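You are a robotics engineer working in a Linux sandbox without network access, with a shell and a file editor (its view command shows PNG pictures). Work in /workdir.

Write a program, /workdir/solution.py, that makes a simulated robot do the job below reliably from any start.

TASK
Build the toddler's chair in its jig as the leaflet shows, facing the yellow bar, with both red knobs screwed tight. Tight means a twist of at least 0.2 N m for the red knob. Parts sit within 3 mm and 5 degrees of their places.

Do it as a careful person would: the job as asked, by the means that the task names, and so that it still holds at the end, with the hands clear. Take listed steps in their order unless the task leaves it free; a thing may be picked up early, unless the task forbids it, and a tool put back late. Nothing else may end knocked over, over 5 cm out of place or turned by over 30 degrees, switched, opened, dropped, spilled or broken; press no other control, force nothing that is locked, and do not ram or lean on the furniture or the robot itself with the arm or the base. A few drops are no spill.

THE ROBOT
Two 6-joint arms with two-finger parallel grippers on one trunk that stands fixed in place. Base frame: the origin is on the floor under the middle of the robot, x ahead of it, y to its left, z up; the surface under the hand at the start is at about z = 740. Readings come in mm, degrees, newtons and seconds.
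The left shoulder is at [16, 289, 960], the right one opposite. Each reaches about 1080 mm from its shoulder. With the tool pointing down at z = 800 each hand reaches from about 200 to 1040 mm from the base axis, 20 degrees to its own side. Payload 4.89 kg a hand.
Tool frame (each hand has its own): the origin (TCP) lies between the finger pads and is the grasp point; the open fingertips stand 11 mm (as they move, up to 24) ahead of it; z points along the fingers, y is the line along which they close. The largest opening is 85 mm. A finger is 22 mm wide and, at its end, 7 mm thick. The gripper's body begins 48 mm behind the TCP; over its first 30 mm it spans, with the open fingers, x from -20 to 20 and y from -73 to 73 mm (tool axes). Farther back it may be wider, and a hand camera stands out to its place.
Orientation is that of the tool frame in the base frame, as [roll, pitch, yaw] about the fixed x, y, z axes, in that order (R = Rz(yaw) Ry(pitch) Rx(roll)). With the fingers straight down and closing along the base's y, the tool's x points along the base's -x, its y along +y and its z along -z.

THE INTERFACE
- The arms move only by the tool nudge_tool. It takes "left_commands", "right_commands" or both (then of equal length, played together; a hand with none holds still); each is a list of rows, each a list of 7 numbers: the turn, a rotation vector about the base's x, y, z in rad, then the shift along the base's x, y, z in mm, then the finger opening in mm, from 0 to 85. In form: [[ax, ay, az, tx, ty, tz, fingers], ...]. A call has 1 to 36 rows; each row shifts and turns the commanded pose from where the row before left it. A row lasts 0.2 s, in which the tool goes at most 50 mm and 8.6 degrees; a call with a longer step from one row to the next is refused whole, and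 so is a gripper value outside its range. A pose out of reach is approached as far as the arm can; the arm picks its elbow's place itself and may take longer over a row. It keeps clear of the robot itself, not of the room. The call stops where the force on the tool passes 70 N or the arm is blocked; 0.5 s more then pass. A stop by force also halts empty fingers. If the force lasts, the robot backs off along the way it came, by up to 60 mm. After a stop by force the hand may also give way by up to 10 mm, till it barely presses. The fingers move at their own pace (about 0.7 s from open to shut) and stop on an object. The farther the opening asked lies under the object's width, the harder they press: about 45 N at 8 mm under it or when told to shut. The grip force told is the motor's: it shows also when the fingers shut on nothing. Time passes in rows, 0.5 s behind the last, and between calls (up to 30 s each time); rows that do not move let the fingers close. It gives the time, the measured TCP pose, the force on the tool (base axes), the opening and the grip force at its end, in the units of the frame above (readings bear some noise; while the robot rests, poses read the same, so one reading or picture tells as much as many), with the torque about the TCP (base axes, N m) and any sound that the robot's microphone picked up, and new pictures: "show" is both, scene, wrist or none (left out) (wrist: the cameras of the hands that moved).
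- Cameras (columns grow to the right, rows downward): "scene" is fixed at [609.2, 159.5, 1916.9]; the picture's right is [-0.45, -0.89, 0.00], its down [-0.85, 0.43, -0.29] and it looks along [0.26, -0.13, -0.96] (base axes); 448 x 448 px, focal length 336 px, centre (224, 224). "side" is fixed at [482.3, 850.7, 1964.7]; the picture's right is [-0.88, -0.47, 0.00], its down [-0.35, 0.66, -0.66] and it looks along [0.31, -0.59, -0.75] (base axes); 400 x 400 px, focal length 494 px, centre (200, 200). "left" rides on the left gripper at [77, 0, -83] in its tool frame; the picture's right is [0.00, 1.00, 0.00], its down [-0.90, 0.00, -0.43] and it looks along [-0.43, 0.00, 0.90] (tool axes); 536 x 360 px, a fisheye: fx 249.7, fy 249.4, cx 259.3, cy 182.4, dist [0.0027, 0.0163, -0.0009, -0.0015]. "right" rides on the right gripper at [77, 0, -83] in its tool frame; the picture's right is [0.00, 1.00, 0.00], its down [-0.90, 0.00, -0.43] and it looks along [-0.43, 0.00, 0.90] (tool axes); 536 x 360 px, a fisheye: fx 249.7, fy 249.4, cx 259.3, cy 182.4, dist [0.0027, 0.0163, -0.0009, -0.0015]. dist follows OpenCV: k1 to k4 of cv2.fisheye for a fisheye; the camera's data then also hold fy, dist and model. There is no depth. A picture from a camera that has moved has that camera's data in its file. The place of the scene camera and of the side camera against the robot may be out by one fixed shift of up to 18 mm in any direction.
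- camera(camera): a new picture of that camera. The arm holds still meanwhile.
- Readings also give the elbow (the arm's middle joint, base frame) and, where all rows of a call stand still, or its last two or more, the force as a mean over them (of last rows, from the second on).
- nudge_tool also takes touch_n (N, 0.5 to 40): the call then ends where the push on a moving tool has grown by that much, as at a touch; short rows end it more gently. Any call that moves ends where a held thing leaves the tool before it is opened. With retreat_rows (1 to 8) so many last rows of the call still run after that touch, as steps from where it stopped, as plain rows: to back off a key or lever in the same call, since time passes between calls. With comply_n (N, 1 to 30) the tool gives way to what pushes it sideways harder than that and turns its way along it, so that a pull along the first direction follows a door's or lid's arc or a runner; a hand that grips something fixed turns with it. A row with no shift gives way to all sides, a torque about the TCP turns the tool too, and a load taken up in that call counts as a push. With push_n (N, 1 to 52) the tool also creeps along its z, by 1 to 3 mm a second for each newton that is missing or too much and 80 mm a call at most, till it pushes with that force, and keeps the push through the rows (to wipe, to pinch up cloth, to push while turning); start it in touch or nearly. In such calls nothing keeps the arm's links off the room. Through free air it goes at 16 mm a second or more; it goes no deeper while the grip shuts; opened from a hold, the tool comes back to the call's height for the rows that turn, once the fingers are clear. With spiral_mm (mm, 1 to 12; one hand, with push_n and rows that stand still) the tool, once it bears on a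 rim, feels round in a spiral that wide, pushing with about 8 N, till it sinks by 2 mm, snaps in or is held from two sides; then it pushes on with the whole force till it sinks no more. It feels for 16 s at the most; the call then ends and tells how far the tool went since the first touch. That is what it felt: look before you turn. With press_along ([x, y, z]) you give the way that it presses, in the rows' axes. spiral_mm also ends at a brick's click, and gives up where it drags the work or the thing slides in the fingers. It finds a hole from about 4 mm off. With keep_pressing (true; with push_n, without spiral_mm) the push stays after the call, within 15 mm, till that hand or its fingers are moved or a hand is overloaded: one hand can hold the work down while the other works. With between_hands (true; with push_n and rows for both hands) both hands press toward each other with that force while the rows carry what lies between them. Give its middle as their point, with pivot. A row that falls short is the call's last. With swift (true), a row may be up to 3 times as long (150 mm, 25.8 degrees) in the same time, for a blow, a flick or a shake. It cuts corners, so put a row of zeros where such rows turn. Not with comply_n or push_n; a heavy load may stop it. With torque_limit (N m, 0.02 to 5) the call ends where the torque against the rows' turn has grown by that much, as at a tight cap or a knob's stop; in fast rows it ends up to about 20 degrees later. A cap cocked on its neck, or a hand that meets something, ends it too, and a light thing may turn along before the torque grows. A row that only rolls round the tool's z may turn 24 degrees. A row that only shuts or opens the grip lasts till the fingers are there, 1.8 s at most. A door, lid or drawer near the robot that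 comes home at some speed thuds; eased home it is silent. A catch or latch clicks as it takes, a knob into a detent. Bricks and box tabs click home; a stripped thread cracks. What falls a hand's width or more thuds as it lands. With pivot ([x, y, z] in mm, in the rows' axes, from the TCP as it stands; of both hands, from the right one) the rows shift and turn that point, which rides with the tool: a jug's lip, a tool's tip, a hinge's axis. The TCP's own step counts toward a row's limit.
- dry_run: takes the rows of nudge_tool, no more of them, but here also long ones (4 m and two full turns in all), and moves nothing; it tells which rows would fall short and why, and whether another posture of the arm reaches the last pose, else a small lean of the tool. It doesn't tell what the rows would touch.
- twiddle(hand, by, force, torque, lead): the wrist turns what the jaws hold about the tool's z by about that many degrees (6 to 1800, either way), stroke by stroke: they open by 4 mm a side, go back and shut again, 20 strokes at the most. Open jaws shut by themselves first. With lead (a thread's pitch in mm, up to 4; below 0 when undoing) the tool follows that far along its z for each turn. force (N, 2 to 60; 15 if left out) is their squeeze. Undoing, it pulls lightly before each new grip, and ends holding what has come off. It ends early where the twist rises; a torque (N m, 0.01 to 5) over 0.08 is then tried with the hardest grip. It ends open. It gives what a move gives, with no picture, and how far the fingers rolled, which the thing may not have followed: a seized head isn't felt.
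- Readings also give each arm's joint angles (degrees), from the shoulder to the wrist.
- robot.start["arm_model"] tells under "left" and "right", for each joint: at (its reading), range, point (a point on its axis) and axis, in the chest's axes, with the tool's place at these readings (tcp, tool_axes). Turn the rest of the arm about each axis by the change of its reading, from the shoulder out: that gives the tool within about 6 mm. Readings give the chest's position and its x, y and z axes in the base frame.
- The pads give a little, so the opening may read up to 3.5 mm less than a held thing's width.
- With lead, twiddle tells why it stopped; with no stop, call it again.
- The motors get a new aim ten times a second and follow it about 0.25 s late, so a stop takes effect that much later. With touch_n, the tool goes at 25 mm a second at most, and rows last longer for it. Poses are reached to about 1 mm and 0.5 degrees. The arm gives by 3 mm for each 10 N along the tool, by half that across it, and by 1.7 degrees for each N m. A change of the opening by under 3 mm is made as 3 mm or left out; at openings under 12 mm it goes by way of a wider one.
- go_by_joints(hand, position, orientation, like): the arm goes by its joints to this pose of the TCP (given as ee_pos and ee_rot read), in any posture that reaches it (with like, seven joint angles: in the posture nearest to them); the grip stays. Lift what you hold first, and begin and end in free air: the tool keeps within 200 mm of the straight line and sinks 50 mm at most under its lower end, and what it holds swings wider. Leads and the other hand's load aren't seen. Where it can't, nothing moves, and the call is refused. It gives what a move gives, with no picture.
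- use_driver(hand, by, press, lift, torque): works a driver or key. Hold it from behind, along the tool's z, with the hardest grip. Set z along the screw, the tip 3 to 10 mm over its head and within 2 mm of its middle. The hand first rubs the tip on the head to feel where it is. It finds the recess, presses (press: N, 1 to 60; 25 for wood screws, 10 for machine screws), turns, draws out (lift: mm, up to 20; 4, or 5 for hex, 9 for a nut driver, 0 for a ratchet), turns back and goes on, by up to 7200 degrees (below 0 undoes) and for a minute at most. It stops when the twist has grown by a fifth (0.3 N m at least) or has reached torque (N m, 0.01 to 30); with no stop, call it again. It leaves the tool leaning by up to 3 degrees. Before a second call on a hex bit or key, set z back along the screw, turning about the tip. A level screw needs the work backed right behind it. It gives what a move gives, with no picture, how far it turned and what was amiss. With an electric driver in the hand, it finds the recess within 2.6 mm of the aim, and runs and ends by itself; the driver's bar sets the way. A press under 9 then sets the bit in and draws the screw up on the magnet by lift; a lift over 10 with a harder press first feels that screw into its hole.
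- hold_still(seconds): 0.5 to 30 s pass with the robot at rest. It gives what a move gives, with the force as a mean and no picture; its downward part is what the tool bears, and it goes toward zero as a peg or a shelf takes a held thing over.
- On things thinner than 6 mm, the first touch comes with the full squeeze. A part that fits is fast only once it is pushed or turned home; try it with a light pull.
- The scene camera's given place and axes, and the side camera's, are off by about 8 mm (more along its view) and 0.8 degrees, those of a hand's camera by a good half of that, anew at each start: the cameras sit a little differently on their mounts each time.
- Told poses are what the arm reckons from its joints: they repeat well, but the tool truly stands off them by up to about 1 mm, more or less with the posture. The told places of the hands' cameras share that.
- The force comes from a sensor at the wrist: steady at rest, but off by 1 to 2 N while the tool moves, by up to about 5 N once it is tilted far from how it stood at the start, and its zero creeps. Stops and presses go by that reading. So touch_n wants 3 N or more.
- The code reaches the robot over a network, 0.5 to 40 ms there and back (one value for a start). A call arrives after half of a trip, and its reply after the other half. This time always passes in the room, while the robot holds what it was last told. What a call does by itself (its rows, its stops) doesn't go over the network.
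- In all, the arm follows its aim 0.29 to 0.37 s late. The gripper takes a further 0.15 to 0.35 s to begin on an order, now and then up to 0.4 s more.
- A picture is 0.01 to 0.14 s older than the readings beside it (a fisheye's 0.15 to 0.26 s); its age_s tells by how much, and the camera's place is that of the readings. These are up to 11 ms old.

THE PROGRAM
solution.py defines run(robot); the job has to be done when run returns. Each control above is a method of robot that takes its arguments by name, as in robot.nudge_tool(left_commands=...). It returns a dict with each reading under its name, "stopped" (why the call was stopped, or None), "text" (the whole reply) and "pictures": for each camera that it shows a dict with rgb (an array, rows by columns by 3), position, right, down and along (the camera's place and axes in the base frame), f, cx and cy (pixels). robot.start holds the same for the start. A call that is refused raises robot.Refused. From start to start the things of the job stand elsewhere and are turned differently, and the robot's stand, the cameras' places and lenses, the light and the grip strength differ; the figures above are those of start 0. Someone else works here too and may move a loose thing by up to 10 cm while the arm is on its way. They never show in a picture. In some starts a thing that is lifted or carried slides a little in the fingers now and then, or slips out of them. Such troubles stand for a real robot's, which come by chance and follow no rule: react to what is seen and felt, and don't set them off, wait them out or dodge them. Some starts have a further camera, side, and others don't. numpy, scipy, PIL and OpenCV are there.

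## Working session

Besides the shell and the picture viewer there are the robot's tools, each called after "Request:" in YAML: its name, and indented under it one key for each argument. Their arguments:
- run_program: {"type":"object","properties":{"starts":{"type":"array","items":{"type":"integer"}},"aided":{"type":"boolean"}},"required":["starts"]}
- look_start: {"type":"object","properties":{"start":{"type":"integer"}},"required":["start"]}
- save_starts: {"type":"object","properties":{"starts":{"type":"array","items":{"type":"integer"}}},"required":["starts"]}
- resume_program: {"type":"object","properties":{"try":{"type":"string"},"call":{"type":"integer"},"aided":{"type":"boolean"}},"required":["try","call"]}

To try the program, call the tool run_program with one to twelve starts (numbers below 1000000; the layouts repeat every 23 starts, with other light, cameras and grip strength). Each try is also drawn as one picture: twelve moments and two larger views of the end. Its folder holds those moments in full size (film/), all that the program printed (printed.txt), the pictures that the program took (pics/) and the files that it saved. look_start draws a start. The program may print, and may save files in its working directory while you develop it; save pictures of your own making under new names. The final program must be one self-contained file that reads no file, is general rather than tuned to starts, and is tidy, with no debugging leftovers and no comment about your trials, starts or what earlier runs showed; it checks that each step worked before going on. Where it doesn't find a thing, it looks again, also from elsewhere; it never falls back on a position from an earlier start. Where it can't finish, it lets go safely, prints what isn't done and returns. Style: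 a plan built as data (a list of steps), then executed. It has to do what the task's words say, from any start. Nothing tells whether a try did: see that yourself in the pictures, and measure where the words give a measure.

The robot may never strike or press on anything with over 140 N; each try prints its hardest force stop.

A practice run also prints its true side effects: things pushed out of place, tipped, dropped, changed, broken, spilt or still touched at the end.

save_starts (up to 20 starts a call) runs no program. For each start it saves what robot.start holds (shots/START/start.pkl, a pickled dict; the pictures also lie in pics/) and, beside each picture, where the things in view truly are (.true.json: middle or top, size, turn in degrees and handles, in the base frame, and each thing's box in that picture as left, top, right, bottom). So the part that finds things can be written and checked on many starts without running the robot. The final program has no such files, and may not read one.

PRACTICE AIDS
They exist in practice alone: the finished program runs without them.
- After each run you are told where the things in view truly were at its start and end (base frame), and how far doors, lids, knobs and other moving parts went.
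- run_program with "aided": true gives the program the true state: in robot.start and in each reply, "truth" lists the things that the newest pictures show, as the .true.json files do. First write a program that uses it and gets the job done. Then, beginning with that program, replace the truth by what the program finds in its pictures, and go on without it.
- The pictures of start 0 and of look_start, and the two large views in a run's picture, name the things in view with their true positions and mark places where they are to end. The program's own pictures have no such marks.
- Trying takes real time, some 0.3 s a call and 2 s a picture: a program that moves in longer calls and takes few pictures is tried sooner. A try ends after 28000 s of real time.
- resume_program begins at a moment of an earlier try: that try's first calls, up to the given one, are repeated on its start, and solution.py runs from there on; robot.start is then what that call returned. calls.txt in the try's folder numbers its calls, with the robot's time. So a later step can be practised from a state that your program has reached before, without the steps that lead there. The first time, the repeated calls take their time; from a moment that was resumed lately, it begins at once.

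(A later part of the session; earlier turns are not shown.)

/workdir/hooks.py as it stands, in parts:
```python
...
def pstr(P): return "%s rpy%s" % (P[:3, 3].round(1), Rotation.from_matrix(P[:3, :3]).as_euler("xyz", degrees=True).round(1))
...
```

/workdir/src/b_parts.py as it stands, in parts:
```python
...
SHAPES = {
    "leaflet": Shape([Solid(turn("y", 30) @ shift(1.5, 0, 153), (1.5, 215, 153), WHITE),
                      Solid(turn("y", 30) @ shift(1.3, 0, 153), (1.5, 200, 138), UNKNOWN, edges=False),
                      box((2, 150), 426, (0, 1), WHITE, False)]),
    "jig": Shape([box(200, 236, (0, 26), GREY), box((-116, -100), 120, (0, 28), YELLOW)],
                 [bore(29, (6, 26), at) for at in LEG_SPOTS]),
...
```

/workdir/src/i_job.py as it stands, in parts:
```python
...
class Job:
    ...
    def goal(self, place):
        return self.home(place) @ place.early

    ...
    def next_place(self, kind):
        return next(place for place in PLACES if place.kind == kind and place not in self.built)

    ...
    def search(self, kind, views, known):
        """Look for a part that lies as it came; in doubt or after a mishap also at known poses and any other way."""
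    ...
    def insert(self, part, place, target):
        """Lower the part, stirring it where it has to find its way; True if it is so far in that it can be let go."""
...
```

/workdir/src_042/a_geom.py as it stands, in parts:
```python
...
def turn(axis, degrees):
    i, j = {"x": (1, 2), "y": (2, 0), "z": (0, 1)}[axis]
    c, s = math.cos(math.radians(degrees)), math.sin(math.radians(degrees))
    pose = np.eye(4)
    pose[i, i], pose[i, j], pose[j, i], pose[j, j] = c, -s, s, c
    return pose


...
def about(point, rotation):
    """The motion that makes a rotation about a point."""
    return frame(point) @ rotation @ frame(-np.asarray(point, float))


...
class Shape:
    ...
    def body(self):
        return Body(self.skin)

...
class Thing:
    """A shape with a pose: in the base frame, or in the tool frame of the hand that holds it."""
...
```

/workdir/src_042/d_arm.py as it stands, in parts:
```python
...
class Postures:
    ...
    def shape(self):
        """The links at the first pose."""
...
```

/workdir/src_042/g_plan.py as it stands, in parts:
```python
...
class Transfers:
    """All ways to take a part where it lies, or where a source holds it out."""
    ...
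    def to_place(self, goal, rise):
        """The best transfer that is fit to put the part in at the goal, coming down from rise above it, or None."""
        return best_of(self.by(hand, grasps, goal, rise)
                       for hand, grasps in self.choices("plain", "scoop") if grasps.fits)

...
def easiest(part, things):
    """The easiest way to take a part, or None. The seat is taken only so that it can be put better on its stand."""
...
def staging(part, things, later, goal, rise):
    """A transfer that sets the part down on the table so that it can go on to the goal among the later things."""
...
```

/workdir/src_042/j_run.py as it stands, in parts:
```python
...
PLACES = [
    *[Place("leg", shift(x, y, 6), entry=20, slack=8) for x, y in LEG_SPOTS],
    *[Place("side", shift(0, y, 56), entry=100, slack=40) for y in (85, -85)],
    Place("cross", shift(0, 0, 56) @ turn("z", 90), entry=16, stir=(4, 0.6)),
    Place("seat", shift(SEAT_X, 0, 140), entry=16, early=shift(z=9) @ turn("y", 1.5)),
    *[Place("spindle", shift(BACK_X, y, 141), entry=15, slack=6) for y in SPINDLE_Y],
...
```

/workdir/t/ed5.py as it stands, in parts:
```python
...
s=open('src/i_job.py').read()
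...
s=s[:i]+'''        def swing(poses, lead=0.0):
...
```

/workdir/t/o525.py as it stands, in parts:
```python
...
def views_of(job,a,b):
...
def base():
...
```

```bash
cd /workdir && wc -l src/*.py && cat src/i_job.py
```

```text
   293 src/a_geom.py
   105 src/b_parts.py
   370 src/c_vision.py
    63 src/d_arm.py
   142 src/e_search.py
   137 src/f_grasp.py
   376 src/g_plan.py
   101 src/h_cell.py
   695 src/i_job.py
    47 src/j_run.py
  2329 total


# ---------------------------------------------------------------------------
# The job: what is known of the table, and the actions that the plan is made of
# ---------------------------------------------------------------------------

# Poses of the left tool as (position, azimuth, tilt); those of the right tool mirror them.
PARK = ((560, 480, 1120), 0, 10)
OVERLOOKS = (((700, 400, 1120), 0, 5), ((900, 380, 1070), -65, 25), ((870, 150, 1080), -40, 10),
             ((700, 40, 1060), -15, 25), ((780, 20, 1070), 35, 20))
# Tool poses whose camera looks past the fingers at the origin: by direction, then by distance.
LOOKOUTS = np.array([[tool_pose((0, 0, 0), azimuth, tilt, roll) @ shift(0.3 * away - 77, 0, 83 - 0.95 * away)
                      for away in (190, 250, 320)]
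                     for azimuth in range(0, 360, 20)
                     for tilt, roll in ((5, 0), (25, 0), (45, 0), (60, 0), (60, 180), (85, 180), (75, 90), (75, -90))])

TOOL_SPREADS = spreads(0.8, 0.8, 0.8, 0.12, 0.12, 0.12)
# Flat pads let a part slide and turn only between them; the heavy seat also sags, and a knob sits square.
HOLD_SPREADS = {**dict.fromkeys(PEGS + BARS, spreads(3, 1, 3, pitch=3)),
                "seat": spreads(3, 1, 3, 0.7, 3, 0.7), "knob": spreads(3, 1, 3)}
SLIDES = grid(spreads(15, 0, 15, pitch=18), spreads(2.5, 1, 2.5, 1, 2, 1))
NUDGES = grid(spreads(14, 14, yaw=8), spreads(2, 2, 1, 1, 1, 2))
SPIRAL = np.array([(r * math.cos(0.55 * k), r * math.sin(0.55 * k), 0)
                   for k, r in enumerate([*np.linspace(0, 1, 33), 0.7, 0.3, 0])])
CHAIR_ROOM = Shape([box(200, 230, (28, 500))])
CONFIRMED = 0.5
THREAD_LEAD, THREAD_LENGTH, TIGHT, FIRM = 1.0, 6.0, 0.2, 0.3


def mirrored(hand, position, azimuth, tilt):
    side = 1 if hand == "left" else -1
    return tool_pose(np.multiply(position, (1, side, 1)), side * azimuth, tilt)


class Place:
    """Where a part belongs in the jig's frame.

    It meets the others at entry above that, and is stirred that far along its x and y if it sticks. It is let go
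    at the pose early in its own frame, or up to slack higher if it goes no further while it is held.
    """

    def __init__(self, kind, home, entry, early=shift(), slack=3.0, stir=(2, 2)):
        self.kind, self.home, self.entry, self.early, self.slack, self.stir = kind, home, entry, early, slack, stir
        self.rise = entry - early[2, 3] + HOVER


class Job:
    def __init__(self, robot):
        self.cell, self.built, self.tight, self.surveys, self.transfer = Cell(robot), {}, set(), 0, None
        self.things = [Thing("unseen", np.eye(4), Shape([box((540, 1300), 1800, (700, 1000))]))]

    # What is known

    def home(self, place):
        return first(self.things, "jig").pose @ place.home

    def goal(self, place):
        return self.home(place) @ place.early

    def loose(self, *kinds):
        return [thing for thing in without(self.things, *self.built.values()) if thing.kind in kinds and not thing.hand]

    def strays(self):
        """The loose parts that lie on the jig or on the chair."""
        over_jig = Solids([(Thing("room", np.eye(4), CHAIR_ROOM), first(self.things, "jig").pose)])
        return [part for part in self.loose(*KIT) if over_jig.clearances(part.shape.body, part.pose[None], 1)[0] < 0]

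    def next_place(self, kind):
        return next(place for place in PLACES if place.kind == kind and place not in self.built)

    def undone(self):
        return ([f"fitting a {place.kind}" for place in without(PLACES, *self.built)]
                + ["tightening a knob" for place in without(PLACES, *self.tight) if place.kind == "knob"])

    def is_exposed(self, place):
        """Whether the built part at a place could come off: it is not screwed on, and no later part lies over it."""
        part, later = self.built[place], PLACES[PLACES.index(place) + 1:]
        above = Solids([(thing, thing.pose) for spot, thing in self.built.items() if spot in later])
        lifted = np.array([moved(part.pose, height * UP) for height in (5, 40, 80)])
        return (part.pose - self.home(place))[2, 3] > -0.5 and above.clearances(part.shape.body, lifted, 1).min() > 0

    def load(self, hand):
        return next((thing for thing in self.things if thing.hand == hand), None)

    def room(self, hand, *also):
        """The room of a hand, with the other arm where it is and at further poses of its tool."""
        return Room(hand, self.things, [self.cell.tool(other(hand)), *also], self.cell.gap(other(hand)))

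    def later(self, place):
        """The things as they will stand when it is the turn of a place."""
        earlier = [p for p in PLACES[:PLACES.index(place)] if p not in self.built]
        used = self.loose(*{p.kind for p in earlier} - {place.kind})
        return without(self.things, *used) + [Thing(p.kind, self.home(p)) for p in earlier]

    # Moving about

    def travel(self, hand, goal, opening=None):
        """Go to the goal by a free route, and arrive with that opening."""
        load = self.load(hand)
        if opening is not None:
            self.cell.grip(hand, min(opening, self.cell.openings[hand]))
        path = self.room(hand).route(self.cell.tool(hand), goal, self.cell.gap(hand), load)
        if path is None:
            raise Mishap("there is no free way")
        for pose in path[1:]:
            gap = self.cell.gap(hand)
            self.cell.glide(hand, pose, 0.6 if load else 1.0)
            if load and self.cell.gap(hand) < gap - 6:
                raise Mishap(f"the {load.kind} slipped out")
        if opening is not None:
            self.cell.grip(hand, opening)

    def advance(self, hand, goal, way):
        """Feel along the way to the goal with open fingers."""
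        if self.cell.feel(hand, goal, 7, step=4) > 2:
            self.cell.glide(hand, moved(self.cell.tool(hand), 40 * way))
            raise Mishap("the fingers met something on their way")

    def lookouts(self, point, room):
        """Free poses of the tool from which its camera looks at a point, the nearest in each direction."""
        poses = moved(LOOKOUTS, point)
        clear = (room.clearances(poses.reshape(-1, 4, 4), 85, spare=10) >= MARGIN).reshape(poses.shape[:2])
        return poses[clear.any(1), clear.argmax(1)[clear.any(1)]]

    def park(self, hand):
        if gap_between(self.cell.tool(hand), mirrored(hand, *PARK))[0] > 10:
            self.travel(hand, mirrored(hand, *PARK), 85)

    # Finding things

    def overview(self):
        """Views of the table from above, from somewhat other places each time."""
        views, rng = [], np.random.default_rng(self.surveys)
        for hand in HANDS:
            self.park(other(hand))
            for overlook in OVERLOOKS:
                aside = min(self.surveys, 1) * rng.uniform((-50, -50, -20), (20, 50, 30))
                pose = moved(mirrored(hand, *overlook), aside)
                poses = np.array([moved(pose, (-back, 0, back / 2)) for back in (0, 60, 120, 180)])
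                for pose in poses[self.room(hand).clearances(poses, 85) >= MARGIN][:1]:
                    self.travel(hand, pose, 85)
                    views += self.cell.look(hand)
            self.park(hand)
        self.surveys += 1
        return views

    def find_fixtures(self, views):
        """Find the table and the large things on it, and with them how the cameras sit."""
        for hand, camera in self.cell.cameras.items():
            camera.table_colour = table_colour([view for view in views if view.hand == hand])
        things = [table_top(views)]
        mounts = {camera: spreads(4, 4, 4, 0.5, 0.5, 0.5) for camera in self.cell.cameras.values()}
        for kind, floor in (("seat", TABLE_Z + 22), ("jig", TABLE_Z), ("leaflet", TABLE_Z - 1.5), ("rack", TABLE_Z)):
            evidence = Evidence(views, things, materials_of(kind))
            poses = placings(kind, resting(kind, np.eye(4), floor), evidence, 6)
            thing, _ = find(kind, poses, ON_LEVEL, views, things, evidence, {} if kind == "leaflet" else mounts)
            if thing:
                things.append(thing)
            elif kind != "leaflet":
                raise Mishap(f"the {kind} was not found")
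        things += [Thing(kind, first(things, "rack").pose @ socket) for kind, socket in RACK_SOCKETS]
        marks = [thing for thing in things if thing.kind not in ("table", "leaflet")]
        free = {**mounts, **{thing: spreads(5, 5, yaw=3) for thing in marks},
                **{view.offsets[view.hand]: 0.6 * TOOL_SPREADS for view in views}}
        fit(views, marks, free, things, (6, 4, 2.5))
        self.things = [table_top(views), *things[1:], Thing("stand", moved(first(things, "seat").pose, -22 * UP))]

    def confirm(self, views, thing, spread, least):
        """Fit a thing to the views; False where they show less than that share of its edges."""
        free = {thing: spread, **({views[0].offsets[views[0].hand]: TOOL_SPREADS} if len(views) == 1 else {})}
        share, count = support(fit(views, [thing], free, self.things), thing)
        return share > least or count < 15

    def search(self, kind, views, known):
        """Look for a part that lies as it came; in doubt or after a mishap also at known poses and any other way."""
        evidence = Evidence(views, self.things, materials_of(kind))
        usual = resting(kind, np.eye(4), TABLE_Z + (22 if kind in ("seat", "knob") else 0))
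        part, merit = find(kind, placings(kind, usual, evidence, 4), ON_LEVEL, views, self.things, evidence)
        if merit < 0.62 or self.surveys > 1:
            tops = [seat.pose[2, 3] + 16 for seat in self.things if seat.kind == "seat"]
            shading = Shading(views, self.things, materials_of(kind), 2)
            levels = [(floor, evidence) for floor in (TABLE_Z, TABLE_Z + 24, *tops)] + [(top, shading) for top in tops]
            poses = [pose for tip in TIPS[kind] for floor, signs in levels
                     for pose in placings(kind, resting(kind, tip, floor), signs, 2)]
            poses = known + poses + tumbled(kind, evidence)
            another, its_merit = find(kind, poses, ANYHOW, views, self.things, evidence, shading=shading)
            if its_merit > merit + 0.03:
                part, merit = another, its_merit
                part.pose[2, 3] += max(0, TABLE_Z - apply(part.pose, part.shape.skin)[:, 2].min())
        return part if merit > 0.45 else None

    def close_views(self, part):
        """Up to three views of a part from close by, from directions that differ as much as they can."""
        middle, core, views = pivot_of(part)[:3, 3], apply(part.pose, part.shape.core[:40]), []
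        lookouts = {hand: self.lookouts(middle, self.room(hand)) for hand in HANDS}
        hand, poses = max(lookouts.items(), key=lambda pair: len(pair[1]))
        eyes = (poses @ self.cell.last_views[hand].mount)[:, :3, 3]
        screen = Solids([(thing, thing.pose) for thing in without(self.things, part)])
        seen = [np.mean(screen.cast(eye, unit(core - eye))[0] > np.linalg.norm(core - eye, axis=1)) for eye in eyes]
        worth, ways, apart = seen / np.linalg.norm(eyes - middle, axis=1), unit(eyes - middle), np.ones(len(eyes))
        while len(views) < 3 and (worth * apart).any():
            k = (worth * apart).argmax()
            worth[k] = 0
            if self.room(hand).route(self.cell.tool(hand), poses[k], 85, persist=False):
                self.travel(hand, poses[k], 85)
                views += self.cell.look(hand)
                apart = np.minimum(apart, np.linalg.norm(ways - ways[k], axis=1))
        self.park(hand)
        return views

    def inspect(self, part):
        """Tell from close by which way round a part lies; forget it if it is not there."""
        views, others = self.close_views(part), without(self.things, part)
        if views:
            evidence, shading = (signs(views, others, materials_of(part.kind), 2) for signs in (Evidence, Shading))
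            found, merit = find(part.kind, lookalikes(part), ANYHOW, views, others, evidence, shading=shading)
            if part.kind == "knob":
                rested = find("knob", knob_rests(part, others), spreads(10, 10, 1.5, yaw=15), views, others, evidence)
                found, merit = rested if rested[1] > merit - 0.08 else (found, merit)
            if merit < 0.35:
                return self.things.remove(part)
            part.pose = found.pose
        if part.kind in ("spindle", "seat") and part.pose[:3, 2] @ (-0.3, 0, 1) < 0:
            part.pose = part.pose @ about(part.shape.body.middle, turn("x", 180))
        if SYMMETRY[part.kind] > 4:
            part.pose = part.pose @ turn("z", -math.degrees(math.atan2(part.pose[2, 0], part.pose[2, 1])))

    def missing(self):
        return [kind for kind, count in KIT.items() for _ in range(count - sum(t.kind == kind for t in self.things))]

    def is_gone(self, views, part):
        """Whether neither the edges nor the colour of a built part show where it was."""
        return (not self.confirm(views, part, spreads(), 0.3)
                and Evidence(views, without(self.things, part), materials_of(part.kind)).gain(part)[0] < 0)

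    def count_in(self, part):
        """Count a loose part as built if it sits at a free place of its kind."""
        for place in without(PLACES, *self.built):
            if part.kind == place.kind and self.is_at(part.pose, self.home(place), part.kind):
                part.pose, self.built[place] = self.home(place), part

    def survey(self):
        """Bring what is known up to date with new views, and with further ones if a part is missing."""
        for _ in range(2):
            views = self.overview()
            if not self.loose("jig"):
                self.find_fixtures(views)
            for leaflet in self.loose("leaflet"):
                self.confirm(views, leaflet, spreads(20, 20, yaw=5), 0)
            doubted = [part for part in self.loose(*KIT) if not self.confirm(views, part, spreads(3, 3, yaw=2), 0.72)]
            doubted += [self.built.pop(place) for place, part in list(self.built.items())
                        if self.is_exposed(place) and self.is_gone(views, part)]
            self.things = without(self.things, *doubted)
            trusted = list(self.things)
            for kind in self.missing():
                known = [part.pose for part in doubted if part.kind == kind] + [self.home(self.next_place(kind))]
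                self.things += filter(None, [self.search(kind, views, known)])
            for part in self.loose(*KIT):
                self.count_in(part)
            for part in without(self.loose(*KIT), *trusted):
                if lean(part.pose) > 0.1 or part.kind not in PEGS and self.surveys > 1:
                    self.inspect(part)
< truncated lines 274-418 >
...  elif part and on_the_spot:
                self.lower(part)
            elif part:
                (self.put_away if self.draw_out(part) else self.release)(part)
            elif self.cell.openings[hand] < self.cell.gap(hand) - 3:
                self.cell.grip(hand, min(85.0, self.cell.gap(hand) + 12))
            self.park(hand)

    def blame(self):
        """Make the last grasp less likely to be chosen again."""
        if self.transfer:
            self.transfer.grasps.costs[self.transfer.row] += 0.4

    def stage(self, part, place, later):
        """Move a part to where it can go on to its place among the later things; False if there is no way to."""
        transfer = staging(part, self.things, later, self.goal(place), place.rise)
        if transfer:
            self.take(transfer)
            self.set_down(part, transfer.goal)
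        return transfer is not None

    def drag(self, part):
        """Press on a part that the fingers cannot get round and draw it out; False if there is no way to."""
        place = self.next_place(part.kind)
        plan = dragging(part, self.things, self.goal(place), place.rise)
        if plan is None:
            return False
        (hand, press, by), cell, before = plan, self.cell, part.pose
        self.park(other(hand))
        self.travel(hand, moved(press, 40 * UP), 0)
        self.sight(hand, part, 8)
        press = part.pose @ inverse(before) @ press
        cell.glide(hand, moved(press, 10 * UP), 0.5)
        cell.feel(hand, moved(press, -8 * UP), 4)
        touch = cell.aims[hand]
        cell.play(hand, [touch] * 6 + list(line(touch, moved(touch, by), 4)), push_n=12, press_along=[0, 0, -1])
        cell.settle(hand)
        cell.glide(hand, moved(cell.aims[hand], 40 * UP), 0.5)
        part.pose = moved(part.pose, by)
        self.sight(hand, part, 30)
        return True

    def fetch(self, part):
        """Put a part down in the open if it can be taken at all, else drag it; False if neither works."""
        transfer = easiest(part, self.things)
        if transfer is None:
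            return self.drag(part)
        self.take(transfer)
        self.put_away(part)
        return True

    def clear_round(self, part):
        """Move a thing that keeps the fingers from a part; False if there is none that can be moved."""
        for blocker in blockers(part, self.things, self.loose(*without(KIT, "seat"))):
            place = self.next_place(blocker.kind)
            if self.stage(blocker, place, self.later(place)):
                return True
        return False

    def clear_jig(self):
        """Take off what lies loose on the jig or on the chair, unless its turn has come."""
        due = [place.kind for place in without(PLACES, *self.built)][:1]
        for part in sorted(self.strays(), key=lambda part: -pivot_of(part)[2, 3]):
            if part.kind not in due and not self.fetch(part):
                raise Mishap(f"a {part.kind} cannot be got off the jig")

    def lay_out(self):
        """Bring those bars nearer that could not be taken to their places when their turn comes."""
        for part in self.loose(*BARS):
            place = self.next_place(part.kind)
            for _ in range(2):
                later = self.later(place)
                if (Transfers(part, later).to_place(self.goal(place), place.rise) or self.stage(part, place, later)
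                        or easiest(part, later) or not self.fetch(part)):
                    break

    def transfer_to(self, place):
        """A transfer of some part to the place, after moving it, or what is in its way, if need be."""
        goal = self.goal(place)
        parts = [part for part in self.strays() if part.kind == place.kind] or self.loose(place.kind)
        for _ in range(5):
            options = [Transfers(part, self.things) for part in parts]
            transfer = best_of(option.to_place(goal, place.rise) for option in options)
            if transfer is None and any(self.stage(part, place, self.things) for part in parts):
                continue
            transfer = transfer or best_of(option.by_both_hands(goal, place.rise) for option in options)
            if transfer:
                return transfer
            if not any(remedy(part) for remedy in (self.fetch, self.clear_round) for part in parts):
                break
        raise Mishap(f"no {place.kind} can be had")

    # Fitting parts

    def marks(self, place):
        """The jig and the built parts that are next to a place."""
        body, home = SHAPES[place.kind].body, self.home(place)[None]
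        return [thing for thing in [first(self.things, "jig"), *self.built.values()]
                if Solids([(thing, thing.pose)]).clearances(body, home, 45)[0] < 45]

    def watch(self, part, place):
        """Bring the other hand's camera to a new place where it tells the most about the hovering part."""
        hand, watcher, marks = part.hand, other(part.hand), self.marks(place)
        room = self.room(watcher, moved(self.cell.tool(hand), -place.rise * UP))
        poses = self.lookouts(self.home(place)[:3, 3] + place.entry * UP, room)
        poses = poses[travel_costs(poses, self.cell.tool(watcher)[None])[:, 0] > 150]
        offsets = {h: Offset() for h in HANDS}
        free = {part: HOLD_SPREADS[part.kind], **{offset: 2 * TOOL_SPREADS for offset in offsets.values()}}

        def edges_from(camera_hand, pose):
            tools = {hand: self.cell.tool(hand), watcher: pose}
            view = self.cell.last_views[camera_hand].imagined(tools, offsets, self.cell.arms(tools))
            return edges_of([view], marks + [part], self.things)

        own, poses = edges_from(hand, self.cell.tool(watcher)), poses[::1 + len(poses) // 70]
        for k in np.argsort([doubt(own + edges_from(watcher, pose), part, free) for pose in poses])[:12]:
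            if room.route(self.cell.tool(watcher), poses[k], 85, persist=False):
                return self.travel(watcher, poses[k], 85)
        raise Mishap("there is no place to watch from")

    def gauge(self, part, marks):
        """Find how a held part sits in the fingers; returns its pose against the marks."""
        views, before = self.cell.look(*HANDS), part.pose
        free = {offset: TOOL_SPREADS for offset in views[0].offsets.values()}
        free.update({camera: 0.5 * TOOL_SPREADS for camera in self.cell.cameras.values()})
        fit(views, marks, free, self.things, (5, 3))
        spread = HOLD_SPREADS[part.kind]
        if relocate(views, part, self.things, spread, SLIDES[~SLIDES[:, spread == 0].any(1)]) < 0.35:
            part.pose = before
            raise Mishap(f"the {part.kind} is not seen in the fingers")
        fit(views, marks + [part], {**free, part: spread}, self.things, (3, 2))
        return views[0].pose_of(part)

    def align(self, part, place, goal, height):
        """Bring the part straight over its goal, to that height; returns the pose of the tool that puts it there."""
        is_hovering = height >= place.rise
        for _ in range(4 if is_hovering else 2):
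            pose = self.gauge(part, self.marks(place))
            if SYMMETRY[part.kind] > 4:
                goal = goal @ turn("z", heading(inverse(goal) @ pose))
            target, above = goal @ inverse(pose) @ self.cell.tool(part.hand), (pose - goal)[2, 3]
            distance, angle = misplacement(part.kind, pose, moved(goal, above * UP))
            if distance > 40:
                raise Mishap(f"the {part.kind} sits far off in the fingers")
            self.cell.glide(part.hand, moved(target, height * UP), 0.4)
            if distance < 2 and angle < 1.5 and abs(above - height) < 5:
                return target
        if is_hovering:
            raise Mishap(f"the {part.kind} does not stay over its place")
        return target

    def height_over(self, hand, target):
        return (self.cell.tool(hand) - target)[2, 3]

    def insert(self, part, place, target):
        """Lower the part, stirring it where it has to find its way; True if it is so far in that it can be let go."""
        hand, entry = part.hand, place.rise - HOVER
        bottom = moved(target, (0 if place.early[2, 3] else -1.5) * UP)
        if self.height_over(hand, target) > entry + 7:
            self.cell.glide(hand, moved(target, (entry + 5) * UP))
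        for force in (5, 7, 10):
            self.cell.feel(hand, bottom, force, 2.0 if entry > 50 else 1.0)
            height = self.height_over(hand, target)
            if height < 3:
                break
            stir = SPIRAL * (*place.stir, 0) @ self.home(place)[:3, :3].T
            self.cell.play(hand, [moved(target, (height - 1.5) * UP + aside) for aside in stir])
            if force > 5 and self.height_over(hand, target) > height - 0.8:
                break
        pose, goal = self.gauge(part, self.marks(place)), self.goal(place)
        height = (pose - goal)[2, 3]
        return height < place.slack and max(misplacement(part.kind, moved(pose, -height * UP), goal)) < 4.5

    def put_in(self, part, place, goal):
        """Get the hovering part into its place: where it sticks, first set it straight there, then begin anew."""
        for _ in range(2):
            self.watch(part, place)
            target = self.align(part, place, goal, place.rise)
            for _ in range(2):
                if self.insert(part, place, target):
                    return
                target = self.align(part, place, goal, self.height_over(part.hand, target) + 2)
            self.cell.glide(part.hand, moved(target, place.rise * UP), 0.3)
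        raise Mishap(f"the {part.kind} does not go in")

    @staticmethod
    def is_at(pose, goal, kind):
        distance, angle = misplacement(kind, pose, goal)
        return abs(pose[2, 3] - goal[2, 3]) < 3 and distance < 5 and angle < 2.5 + 2 * (kind in ("knob", "post"))

    def build(self, place):
        if place in self.built:
            return
        transfer = self.transfer_to(place)
        hand, part, goal = transfer.hand, transfer.part, transfer.goal
        self.take(transfer)
        self.travel(hand, moved(goal @ inverse(part.pose), place.rise * UP))
        self.put_in(part, place, goal)
        self.release(part)
        home = part.pose = goal @ inverse(place.early)
        views, marks = self.cell.look(*HANDS), self.marks(place)
        free = {offset: TOOL_SPREADS for offset in views[0].offsets.values()}
        fit(views, marks, free, self.things, (4, 2.5))
        share, _ = support(fit(views, marks + [part], {**free, part: spreads(0.7, 0.7, 4, 1, 1, 1)}, self.things), part)
        if share < CONFIRMED or not self.is_at(part.pose, home, part.kind):
            raise Mishap(f"the {part.kind} is not home")
        part.pose, self.built[place] = home, part

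    # Screwing

    def stroke(self, knob, seated):
        """A hand, its tool poses in the knob's frame along a long clockwise stroke, and its ways in at these."""
        grasps, best = grasps_of("knob")[0], (0.0,)
        for hand in HANDS:
            room = Room(hand, without(self.things, knob))
            ease, ways = room.access(moved(knob.pose, (seated - knob.pose)[:3, 3]) @ grasps.poses,
                                     grasps, Thing("knob", seated), THREAD_LENGTH)
            for row, start, count in itertools.product(range(len(ease)), range(24), range(4, 10)):
                run = (start - np.arange(count)) % 24
                score = count + 2 * ease[row, run].min() - 2 * grasps.costs[row]
                if score > best[0]:
                    best = (score, hand, grasps.poses[row, run], ways[row, run])
        if len(best) == 1:
            raise Mishap("the knob is out of reach")
        return best[1:]

    def tighten(self, place):
        """Turn a knob stroke by stroke, in small steps near the end of its thread, till it is tight.

        The twist has to pass the mark by a margin, which shrinks where the fingers keep slipping round the knob.
        Further strokes then make it firm, as far as the grip allows.
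        """
        if place in self.tight:
            return
        knob, cell, opening = self.built[place], self.cell, grasps_of("knob")[0].opening
        seated = moved(self.home(place), -THREAD_LENGTH * UP)
        hand, stations, ways = self.stroke(knob, seated)
        self.park(other(hand))
        self.travel(hand, moved(knob.pose @ stations[-1], STANDOFF * ways[-1]), opening)
        view, = cell.look(hand)
        fit([view], self.marks(place), {view.offsets[hand]: TOOL_SPREADS}, self.things, (5, 3))
        knob.pose = moved(knob.pose, (apply(view.tools[hand] @ inverse(view.tool(hand)), self.home(place)[:3, 3])
                                      - knob.pose[:3, 3]) * (1, 1, 0))
        cell.glide(hand, moved(knob.pose @ stations[-1], 40 * ways[-1]))
        self.advance(hand, knob.pose @ stations[-1], ways[-1])

        def swing(poses, lead=0.0):
            """Go through the poses, sinking with the thread; returns the twist on the tool at the last."""
            path = []
            for pose in poses:
                knob.pose[2, 3] = max(knob.pose[2, 3] - lead * 15 / 360, seated[2, 3])
                path += list(between(path[-1] if path else cell.aims[hand], knob.pose @ pose, (0.5, 1)))
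            cell.play(hand, path + path[-1:])
            return cell.twist_about(hand, knob.pose[:3, 3])

        def turn_on(limit):
            """A stroke that ends where the twist passes the limit; returns its peak, and the twist held at its end."""
            cell.grip(hand, 10)
            if cell.gap(hand) < 23:
                cell.grip(hand, opening)
                raise Mishap("the fingers missed the knob")
            is_near, peak = (knob.pose - seated)[2, 3] <= 1.3, 0.0
            pace, readings = (1, 5) if is_near else (len(stations) - 1, 1)
            for k in range(pace, len(stations), pace):
                peak = max(peak, swing(stations[k + 1 - pace:k + 1], THREAD_LEAD) - idle[k])
                if peak > limit:
                    break
            held = cell.twist_about(hand, knob.pose[:3, 3], readings)
            cell.grip(hand, opening)
            cell.settle(hand)
            idle[k] = cell.twist_about(hand, knob.pose[:3, 3], readings)
            held -= idle[k]
            swing(stations[k - 1::-1])
            return peak, held if is_near else 0.0

        idle, margin = [swing([station]) for station in stations[::-1]][::-1], 0.08
        for _ in range(5000 // (15 * (len(stations) - 1))):
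            highest, lasting = turn_on(TIGHT + margin)
            if lasting > TIGHT + margin:
                break
            if highest > TIGHT:
                margin = max(margin - 0.01, 0.02)
        else:
            raise Mishap("the knob does not get tight")
        for _ in range(8):
            if turn_on(FIRM)[1] > FIRM:
                break
        self.tight.add(place)
        cell.glide(hand, moved(cell.tool(hand), STANDOFF * ways[0]), 0.5)
```

```bash
cd /workdir && sed -n 270,425p src/i_job.py; cat src/j_run.py; cat resume.py; cat mkres.py
```

```text
            raise Mishap("the chair has come apart")

    def sight(self, hand, part, tolerance):
        """Fix where a part lies from close by; it has to be within tolerance of where it was thought to be."""
        before, views = part.pose, self.cell.look(hand)
        if support(edges_of(views, [part], self.things), part)[1] >= 15:
            share = relocate(views, part, self.things, spreads(2, 2, yaw=2), NUDGES)
            if share < 0.35 or misplacement(part.kind, part.pose, before)[0] > tolerance:
                raise Mishap(f"the {part.kind} is not where it was")

    # Taking and leaving

    def approach(self, transfer):
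        """Go up to a part that lies, looking at it twice on the way; returns the pose at which the fingers grip."""
        hand, part, way, self.transfer = transfer.hand, transfer.part, transfer.way, transfer
        self.park(other(hand))
        stops = np.array([moved(part.pose @ transfer.entry, (STANDOFF + extra) * way) for extra in range(0, 81, 20)])
        clear = np.logical_and.accumulate(self.room(hand).clearances(stops[1:], transfer.grasps.opening, spare=5) > 8)
        self.travel(hand, stops[clear.sum()], transfer.grasps.opening)
        self.sight(hand, part, 8)
        self.advance(hand, moved(part.pose @ transfer.entry, STANDOFF * way), way)
        self.sight(hand, part, 8)
        return part.pose @ transfer.entry

    def meet(self, transfer):
        """Have the other hand hold the part out, and go up to it; returns the pose at which the fingers grip."""
        hand, part = transfer.hand, transfer.part
        self.take(transfer.source)
        self.travel(part.hand, transfer.pose @ inverse(part.pose))
        self.travel(hand, moved(transfer.pose @ transfer.entry, STANDOFF * transfer.way), transfer.grasps.opening)
        pose, view = self.gauge(part, []), self.cell.last_views[hand]
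        return view.tools[hand] @ inverse(view.tool(hand)) @ pose @ transfer.entry

    def take(self, transfer):
        cell, hand, part, grasps = self.cell, transfer.hand, transfer.part, transfer.grasps
        entry = self.meet(transfer) if transfer.source else self.approach(transfer)
        cell.glide(hand, moved(entry, 40 * transfer.way))
        self.advance(hand, entry, transfer.way)
        if grasps.style == "scoop":
            cell.glide(hand, entry @ inverse(transfer.entry) @ transfer.shut, 0.2)
        if grasps.style == "rough":
            cell.play(hand, [moved(cell.aims[hand], -3.5 * UP)] * 2)
        cell.grip(hand, 0)
        if not grasps.width - 4 < cell.gap(hand) < grasps.width + (10 if grasps.style in ("rough", "skewed") else 2.5):
            cell.grip(hand, grasps.opening)
            cell.glide(hand, moved(entry, STANDOFF * transfer.way))
            raise Mishap(f"the fingers missed the {part.kind}")
        part.hand, part.pose, self.transfer = hand, inverse(transfer.hold), transfer
        if transfer.source:
            cell.grip(other(hand), transfer.source.grasps.opening)
            cell.glide(other(hand), cell.aims[other(hand)] @ shift(z=-STANDOFF), 0.5)
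            return self.park(other(hand))
        if grasps.style == "scoop":
            rim, tips = standing_up(transfer.hold)
            part.pose = inverse(rim)
            cell.follow(hand, entry @ inverse(transfer.entry) @ tips @ rim)
            self.regrip(part, transfer.hold)
        lifts = np.array([moved(cell.aims[hand], height * UP) for height in (3, 10, 20, 35, 50)])
        worth = self.room(hand).clearances(lifts, grasps.width, part) + np.arange(len(lifts)) / 9
        cell.glide(hand, lifts[worth.argmax()], 0.4)

    def regrip(self, seat, hold):
        """Stand the hanging seat on its lower edge, and take it at another hold."""
        cell, hand = self.cell, seat.hand
        cell.feel(hand, moved(cell.aims[hand], -40 * UP), 8, step=1.5)
        cell.grip(hand, 26)
        cell.glide(hand, cell.tool(hand) @ seat.pose @ hold, 0.2)
        cell.grip(hand, 0)
        seat.pose = inverse(hold)

    def release(self, part):
        """Open the fingers and draw them back."""
        hand, tool, grasps = part.hand, self.cell.tool(part.hand), self.transfer.grasps
        room, rested = Room(hand, without(self.things, part)), Thing(part.kind, tool @ part.pose)
        (ease,), (way,) = room.access(tool[None], grasps, rested)
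        self.cell.grip(hand, grasps.opening)
        part.hand, part.pose = None, rested.pose
        self.cell.glide(hand, moved(self.cell.aims[hand], STANDOFF * (way if np.isfinite(ease) else -tool[:3, 2])), 0.5)

    def set_down(self, part, spot, height=0):
        """Lower a part onto a spot, or to that height over it where the fingers would touch first, and let go."""
        hand, target = part.hand, moved(spot @ inverse(part.pose), height * UP)
        self.travel(hand, moved(target, 2 * HOVER * UP))
        self.cell.feel(hand, moved(target, -6 * UP), 3.5, step=1.5)
        self.release(part)
        part.pose = spot
        self.sight(hand, part, 100)

    def lower(self, part):
        """Lower a part onto whatever is under it, and let go."""
        tool = self.cell.tool(part.hand)
        self.cell.feel(part.hand, moved(tool, (TABLE_Z - tool[2, 3]) * UP), 4, step=2)
        self.release(part)

    def put_back(self, seat):
        """Undo a scoop on the seat's stand."""
        cell, hand, scoops, index = self.cell, seat.hand, grasps_of("seat")[0], (self.transfer.row, 0)
        rim, tips = standing_up(scoops.poses[index])
        rest = next((rest for rest, ways in stand_rests(self.things) if (hand, index[0]) in ways), None)
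        if rest is None:
            return self.lower(seat)
        self.travel(hand, moved(rest @ tips[-1] @ inverse(seat.pose), 10 * UP))
        self.regrip(seat, rim)
        cell.follow(hand, rest @ tips[::-1] @ rim)
        cell.glide(hand, rest @ scoops.shuts[index], 0.4)
        cell.grip(hand, scoops.opening)
        seat.hand, seat.pose = None, rest
        cell.glide(hand, rest @ scoops.entries[index], 0.2)
        cell.glide(hand, cell.aims[hand] @ shift(z=-STANDOFF), 0.5)

    def put_away(self, part):
        """Get a held part out of the hand: the seat onto its stand, any other onto the table."""
        if part.kind == "seat":
            return self.put_back(part)
        room, turns = Room(part.hand, without(self.things, part)), spins(part.kind)
        tips = tips_for(Thing(part.kind, self.cell.tool(part.hand) @ part.pose))
        for height, tip in itertools.product((0, 7, 14, 21, 35), tips):
            for spot in itertools.islice(staging_spots(part.kind, tip, self.things), 30):
                raised = Thing(part.kind, moved(spot, height * UP))
                ease = room.access(raised.pose @ turns @ inverse(part.pose), self.transfer.grasps, raised, 2 * HOVER)[0]
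                if np.isfinite(ease).any():
                    return self.set_down(part, spot @ turns[ease.argmax()], height)
        self.lower(part)

    def draw_out(self, part):
        """Lift a held part gently out of whatever it may stick in; False if it holds fast."""
        lifts = np.array([moved(self.cell.tool(part.hand), height * UP) for height in range(0, 131, 10)])
        gaps = self.room(part.hand).clearances(lifts, self.cell.gap(part.hand), part)
        best = (np.minimum(gaps, 8) - np.arange(len(lifts)) / 9).argmax()
        return best == 0 or self.cell.feel(part.hand, lifts[best], 15, step=2) < 5

    def clear_hands(self, on_the_spot=False):
        self.cell.wait()
        for hand in sorted(HANDS, key=lambda hand: self.load(hand) is not None):
            part = self.load(hand)
            if part and self.cell.gap(hand) < 4:
                self.things.remove(part)
            elif part and on_the_spot:
                self.lower(part)
            elif part:
                (self.put_away if self.draw_out(part) else self.release)(part)
            elif self.cell.openings[hand] < self.cell.gap(hand) - 3:
                self.cell.grip(hand, min(85.0, self.cell.gap(hand) + 12))
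            self.park(hand)

    def blame(self):
        """Make the last grasp less likely to be chosen again."""
        if self.transfer:
            self.transfer.grasps.costs[self.transfer.row] += 0.4

    def stage(self, part, place, later):
        """Move a part to where it can go on to its place among the later things; False if there is no way to."""
        transfer = staging(part, self.things, later, self.goal(place), place.rise)
        if transfer:
            self.take(transfer)
            self.set_down(part, transfer.goal)


# ---------------------------------------------------------------------------
# The plan
# ---------------------------------------------------------------------------

PLACES = [
    *[Place("leg", shift(x, y, 6), entry=20, slack=8) for x, y in LEG_SPOTS],
    *[Place("side", shift(0, y, 56), entry=100, slack=40) for y in (85, -85)],
    Place("cross", shift(0, 0, 56) @ turn("z", 90), entry=16, stir=(4, 0.6)),
    Place("seat", shift(SEAT_X, 0, 140), entry=16, early=shift(z=9) @ turn("y", 1.5)),
    *[Place("spindle", shift(BACK_X, y, 141), entry=15, slack=6) for y in SPINDLE_Y],
    *[Place("post", shift(BACK_X, y, 141), entry=15, slack=6) for y in POST_Y],
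    Place("rail", shift(BACK_X, 0, 306) @ turn("z", 90), entry=46, slack=20),
    *[Place("knob", shift(BACK_X, y, 340 + THREAD_LENGTH), entry=6) for y in POST_Y],
]

Step = collections.namedtuple("Step", "name action arguments", defaults=[()])
PLAN = [
    Step("clear the hands", Job.clear_hands),
    Step("look over the table", Job.survey),
    Step("clear the jig", Job.clear_jig),
    Step("lay out the bars", Job.lay_out),
    *[Step(f"fit a {place.kind}", Job.build, (place,)) for place in PLACES],
    *[Step("tighten a knob", Job.tighten, (place,)) for place in PLACES if place.kind == "knob"],
    Step("check the chair", Job.check),
]
ATTEMPTS = 6


def run(robot):
    """Work through the plan; after a mishap go through it anew, passing over what is done."""
    job, mishaps = Job(robot), collections.Counter()
    while max(mishaps.values(), default=0) < ATTEMPTS:
        try:
            for step in PLAN:
                step.action(job, *step.arguments)
            print("The chair is built.")
            return
        except Exception as mishap:
            print(f"{step.name}: {mishap}")
            mishaps[step] += 1
            job.blame()
    for on_the_spot in (False, True):
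            job.clear_hands(on_the_spot)
    print("Not done:", ", ".join(job.undone()) or "checking the chair")


# ---- resume from a logged state ----
_STATES = pickle.loads(__import__("base64").b64decode("@@"))
def _restore(self, r, robot):
    st = min(_STATES, key=lambda st: abs(st["time"] - robot.start["time"]))
    self.things = [Thing(k, p, None if sol is None else Shape([Solid(a, b, c, False, False) for a, b, c in sol]), h) for k, p, h, sol in st["things"]]
    self.built = {PLACES[i]: self.things[j] for i, j in st["built"].items()}
    for h, (p, c) in st["cams"].items(): self.cell.cameras[h].pose = p; self.cell.cameras[h].table_colour = c
    self.surveys = 1; _N[0] = st["call"]
    if st["last"]: PLAN[:] = PLAN[:1 + max(k for k, s in enumerate(PLAN) if s.name == "fit a " + st["last"][0])]
_wrap(Job, "__init__", _restore)
# mkres.py run_dir:call[:lastkind] ... [extra.py]: build a program that resumes with the state logged at the look before that call
import sys,glob,pickle,base64,subprocess,re
states=[]
for a in sys.argv[1:]:
    if a.endswith('.py'): continue
    d,call,*last=a.split(':'); call=int(call)
    f=[f for f in sorted(glob.glob(f'runs/{d}/look*.pkl')) if int(f[-8:-4])<=call][-1]
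    st=pickle.load(open(f,'rb')); t=st['reply']['time']; st={k:st[k] for k in('things','built','cams')}; st.update(call=call,time=t,last=last)
    states.append(st); print(f,len(st['built']),t)
open('/workdir/v/res.py','w').write(open('resume.py').read().replace('@@',base64.b64encode(pickle.dumps(states,2)).decode()))
subprocess.run(['python','build.py','hooks.py','v/res.py',*[a for a in sys.argv[1:] if a.endswith('.py')]])
```

```bash
cd /workdir && cat runs/043_start525/printed.txt | cut -c1-300 | tail -40; sed -n 320,360p runs/043_start525/calls.txt | cut -c1-220; cat hooks.py | head -80
```

```text
fit a spindle: the part slipped out of the fingers
fit a spindle: no spindle can be had
fit a spindle: no spindle can be had
fit a spindle: no spindle can be had
fit a spindle: no spindle can be had
fit a spindle: no spindle can be had
fit a spindle: no spindle can be had
Not done: fitting a spindle, fitting a post, fitting a post, fitting a rail, fitting a knob, fitting a knob, tightening a knob, tightening a knob
320 777.0 s camera
321 777.0 s camera
322 779.1 s nudge_tool
323 780.4 s nudge_tool
324 785.4 s nudge_tool
325 785.5 s camera
326 785.5 s camera
327 788.0 s nudge_tool
328 790.0 s nudge_tool
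329 790.1 s camera
330 790.1 s camera
331 797.0 s nudge_tool
332 800.6 s nudge_tool
333 800.7 s camera
334 805.6 s nudge_tool
335 805.6 s camera
336 807.1 s nudge_tool
337 810.0 s nudge_tool
338 811.4 s nudge_tool
339 813.5 s nudge_tool
340 815.6 s nudge_tool
341 820.1 s nudge_tool
342 822.2 s nudge_tool
343 828.9 s nudge_tool
344 828.9 s camera
345 828.9 s camera
346 831.3 s nudge_tool
347 832.6 s nudge_tool
348 837.6 s nudge_tool
349 837.7 s camera
350 837.7 s camera
351 840.1 s nudge_tool
352 842.2 s nudge_tool
353 842.2 s camera
354 842.2 s camera
355 846.0 s hold_still
356 852.1 s nudge_tool
357 857.8 s nudge_tool
358 859.2 s nudge_tool
359 861.3 s nudge_tool
360 861.3 s camera


# ---- development hooks ----
import pickle, time, traceback
_LOG = open("log.txt", "w"); _N = [0]; _T0 = time.time()
np.set_printoptions(suppress=True, linewidth=200, precision=2)
def say(*a):
    _LOG.write(" ".join(str(x) for x in a) + "\n"); _LOG.flush()
def pstr(P): return "%s rpy%s" % (P[:3, 3].round(1), Rotation.from_matrix(P[:3, :3]).as_euler("xyz", degrees=True).round(1))
def _wrap(cls, name, after=None, before=None):
    f = getattr(cls, name)
    def g(self, *a, **k):
        if before: before(self, *a, **k)
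        r = f(self, *a, **k)
        if after: after(self, r, *a, **k)
        return r
    setattr(cls, name, g)
def _play(self, r, hand, poses, **k):
    L = self.reply; _N[0] += -(-len(poses) // 36)
    say("    #%d %.0fs" % (_N[0], L["time"]), hand[0], len(poses), k or "", pstr(self.tool(hand)), "dev", (self.tool(hand) - poses[-1])[:3, 3].round(1), np.degrees(rotation_between(poses[-1], self.tool(hand))).round(2), "F", L[hand + "_contact_force"], "T", L[hand + "_ft_torque"], "g", L[hand + "_finger_gap"], (r or "")[:90], L.get("heard", ""))
_wrap(Cell, "play", _play)
_JOB = []
def _look(self, views, *hands):
    _N[0] += len(hands); job = _JOB[0]; _TRUTH.append(self.reply.get("truth", []))
    state = dict(things=[(t.kind, t.pose.copy(), t.hand, None if t.kind in SHAPES else [(s.pose, s.half, s.material) for s in t.shape.solids]) for t in job.things],
                 built={PLACES.index(p): job.things.index(t) for p, t in job.built.items()},
                 cams={h: (c.pose, c.table_colour) for h, c in self.cameras.items()},
                 reply={k: v for k, v in self.reply.items() if k not in ("pictures", "text")},
                 pictures={v.hand: v.picture for v in views})
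    pickle.dump(state, open("look%04d.pkl" % _N[0], "wb"))
    say("    look%04d" % _N[0], hands)
_wrap(Cell, "look", _look)
_wrap(Job, "__init__", lambda self, r, robot: _JOB.append(self))
_support = support
_LAST = []
def support(edges, thing):
    r = _support(edges, thing); _LAST[:] = (_LAST + ["%.2f/%d" % r])[-2:]; return r
_wrap(Job, "gauge", lambda self, r, part, marks: say("  gauge", part.kind, "%.2f" % _SHARE[0], "vs home", pstr(inverse(self.home(min((p for p in PLACES if p.kind == part.kind), key=lambda p: gap_between(self.home(p), r)[0]))) @ r), "hold", pstr(part.pose)))
_relocate = relocate; _SHARE = [0]
def relocate(views, thing, *a):
    before = thing.pose; _SHARE[0] = _relocate(views, thing, *a)
    if not thing.hand: say("  sight", thing.kind, "%.2f" % _SHARE[0], (thing.pose - before)[:3, 3].round(1), _truth(thing))
    return _SHARE[0]
_NAMES = {'turned chair leg':'leg','bored side stretcher':'side','notched cross stretcher':'cross','bored chair seat':'seat','square back post':'post','round back spindle':'spindle','thick top rail':'rail','red knob':'knob'}
_TRUTH = []
def _truth(part):
    middle = pivot_of(part)[:3, 3]
    seen = [t for truth in _TRUTH[:-14:-1] for t in truth if _NAMES.get(t["name"]) == part.kind]
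    if not seen: return "no truth"
    t = min(seen, key=lambda t: np.linalg.norm(t["centre"] - middle) // 15)
    return "true %s tilt %d err %s lean %d" % (t["centre"], t["tilt"], (middle - t["centre"]).round(0), lean(part.pose))
_wrap(Job, "inspect", lambda self, r, part: say("  INSPECTED", part.kind, part in self.things, pstr(part.pose), _truth(part)))
_wrap(Job, "put_away", None, lambda self, part: say("  put_away", part.kind))
_wrap(Job, "confirm", lambda self, r, views, thing, sp, least: say("  confirm", thing.kind, r, _LAST[-1], pstr(thing.pose)))
_wrap(Job, "search", lambda self, r, kind, views, known: say("  search", kind, r and pstr(r.pose), r and _truth(r)))
_find = find
def find(kind, poses, *a):
    r = _find(kind, poses, *a); say("  find", kind, len(poses), "%.2f" % r[1], r[0] and pstr(r[0].pose)); return r
_wrap(Cell, "wait", lambda self, r: _N.__setitem__(0, _N[0] + 1))
_route = Room.route
def route(self, start, goal, opening, load=None, persist=True):
    t = time.process_time(); r = _route(self, start, goal, opening, load, persist); t = time.process_time() - t
    if t > 3 or (r is None and persist): say("  route %.0fs" % t, r and len(r), pstr(start), pstr(goal))
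    return r
Room.route = route
_wrap(Job, "take", None, lambda self, t: say("  take", t.part.kind, t.hand, t.grasps.style, "score %.1f" % t.score, pstr(t.part.pose), "source" if t.source else "", "way", t.way, "goal", t.goal is not None and pstr(t.goal)))
_wrap(Job, "insert", lambda self, r, *a: say("  insert", r))
_is_at = Job.is_at
def _at(pose, goal, kind):
    r = _is_at(pose, goal, kind)
    if gap_between(pose, goal)[0] < 30: say("  is_at", r, _LAST[-1], pstr(inverse(goal) @ pose)); return r
Job.is_at = staticmethod(_at)
_wrap(Job, "watch", lambda self, r, *a: say("  watching"))
def _step(step):
    def action(job, *a):
        if not (a and a[0] in (job.tight if "tighten" in step.name else job.built)): say("STEP", step.name, "call", _N[0], "real %.0f cpu %.0f" % (time.time() - _T0, time.process_time()), "cams", [pstr(c.pose) for c in job.cell.cameras.values()])
        try: return step.action(job, *a)
        except Mishap as m: say("MISHAP", m); raise
        except Exception: say("CRASH", traceback.format_exc()); raise
    return Step(step.name, action, step.arguments)
```

```bash
cd /workdir && sed -n 285,308p runs/043_start525/calls.txt | cut -c1-200; sed -n 255,272p src/i_job.py; cat > t/o525c.py <<'E'
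import sys; sys.path.insert(0,'t')
from o525 import *
import base64
job=base(); job.things.remove(min((t for t in job.things if t.kind=='spindle'),key=lambda t:t.pose[1,3]))
st=dict(things=[(t.kind, t.pose.copy(), t.hand, None if t.kind in SHAPES else [(s.pose, s.half, s.material) for s in t.shape.solids]) for t in job.things],
  built={PLACES.index(p): job.things.index(t) for p, t in job.built.items()}, cams={h: (c.pose, c.table_colour) for h, c in job.cell.cameras.items()},call=303,time=0,last=['spindle'])
open('/workdir/v/res.py','w').write(open('resume.py').read().replace('@@',base64.b64encode(pickle.dumps([st],2)).decode()))
print([(t.kind,t.pose[:3,3].round()) for t in job.things])
V=views_of(job,306,325); sp=job.search('spindle',V,[]); print(pstr(sp.pose)); 
for flip in (0,1):
    p=Thing('spindle',sp.pose@about(sp.shape.body.middle,turn('x',180*flip))); p.pose=p.pose@turn("z", -math.degrees(math.atan2(p.pose[2, 0], p.pose[2, 1])))
    things=job.things+[p]; place=job.next_place('spindle'); t=time.time()
    tr=Transfers(p,things).to_place(job.goal(place),place.rise); print('direct',tr and (tr.hand,tr.grasps.style,tr.score),time.time()-t)
    tr=staging(p,things,things,job.goal(place),place.rise); print('stage',tr and (tr.hand,tr.grasps.style,tr.score),time.time()-t)
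    tr=easiest(p,things); print('easiest',tr and (tr.hand,tr.grasps.style,tr.score),time.time()-t)
E
./py t/o525c.py
```

```text
285 691.7 s nudge_tool
286 691.8 s camera
287 695.4 s nudge_tool
288 695.5 s camera
289 698.5 s nudge_tool
290 698.6 s camera
291 700.8 s nudge_tool
292 700.9 s camera
293 703.9 s nudge_tool
294 704.0 s camera
295 708.4 s nudge_tool
296 711.0 s nudge_tool
297 711.0 s camera
298 714.7 s nudge_tool
299 714.7 s camera
300 718.0 s nudge_tool
301 718.0 s camera
302 720.7 s nudge_tool
303 720.8 s camera
304 723.8 s nudge_tool
305 723.9 s camera
306 728.1 s nudge_tool
307 743.9 s nudge_tool
308 747.6 s nudge_tool
            for kind in self.missing():
                known = [part.pose for part in doubted if part.kind == kind] + [self.home(self.next_place(kind))]
                self.things += filter(None, [self.search(kind, views, known)])
            for part in self.loose(*KIT):
                self.count_in(part)
            for part in without(self.loose(*KIT), *trusted):
                if lean(part.pose) > 0.1 or part.kind not in PEGS and self.surveys > 1:
                    self.inspect(part)
                    self.count_in(part)
            if not self.missing():
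                return

    def check(self):
        self.survey()
        if self.undone():
            raise Mishap("the chair has come apart")

    def sight(self, hand, part, tolerance):
[('table', array([0., 0., 0.])), ('jig', array([799., 150., 740.])), ('leaflet', array([1061.,  533.,  740.])), ('rack', array([ 879., -148.,  740.])), ('post', array([915., -18., 747.])), ('post', array([916., -84., 747.])), ('spindle', array([ 915., -155.,  747.])), ('spindle', array([ 915., -217.,  747.])), ('stand', array([789., 441., 740.])), ('leg', array([869., 235., 746.])), ('leg', array([869.,  65., 746.])), ('leg', array([729., 235., 746.])), ('leg', array([729.,  65., 746.])), ('side', array([799., 235., 796.])), ('side', array([799.,  65., 796.])), ('cross', array([799., 150., 796.])), ('seat', array([809., 150., 880.])), ('rail', array([626., 168., 740.])), ('knob', array([ 866., -278.,  762.])), ('knob', array([ 800., -282.,  762.]))]
[726.04  75.98 903.84] rpy[ 89.11 -40.03 121.15]
direct ('left', 'plain', np.float64(3.416971472039077)) 0.19993281364440918
stage ('left', 'plain', np.float64(5.597921184298537)) 14.01820969581604
easiest ('left', 'plain', np.float64(2.700791708682893)) 16.078593254089355
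direct ('left', 'plain', np.float64(4.338321016480501)) 0.7757508754730225
stage ('left', 'plain', np.float64(5.950387338376603)) 13.796765804290771
easiest ('left', 'plain', np.float64(2.700791708682893)) 16.22473978996277
```

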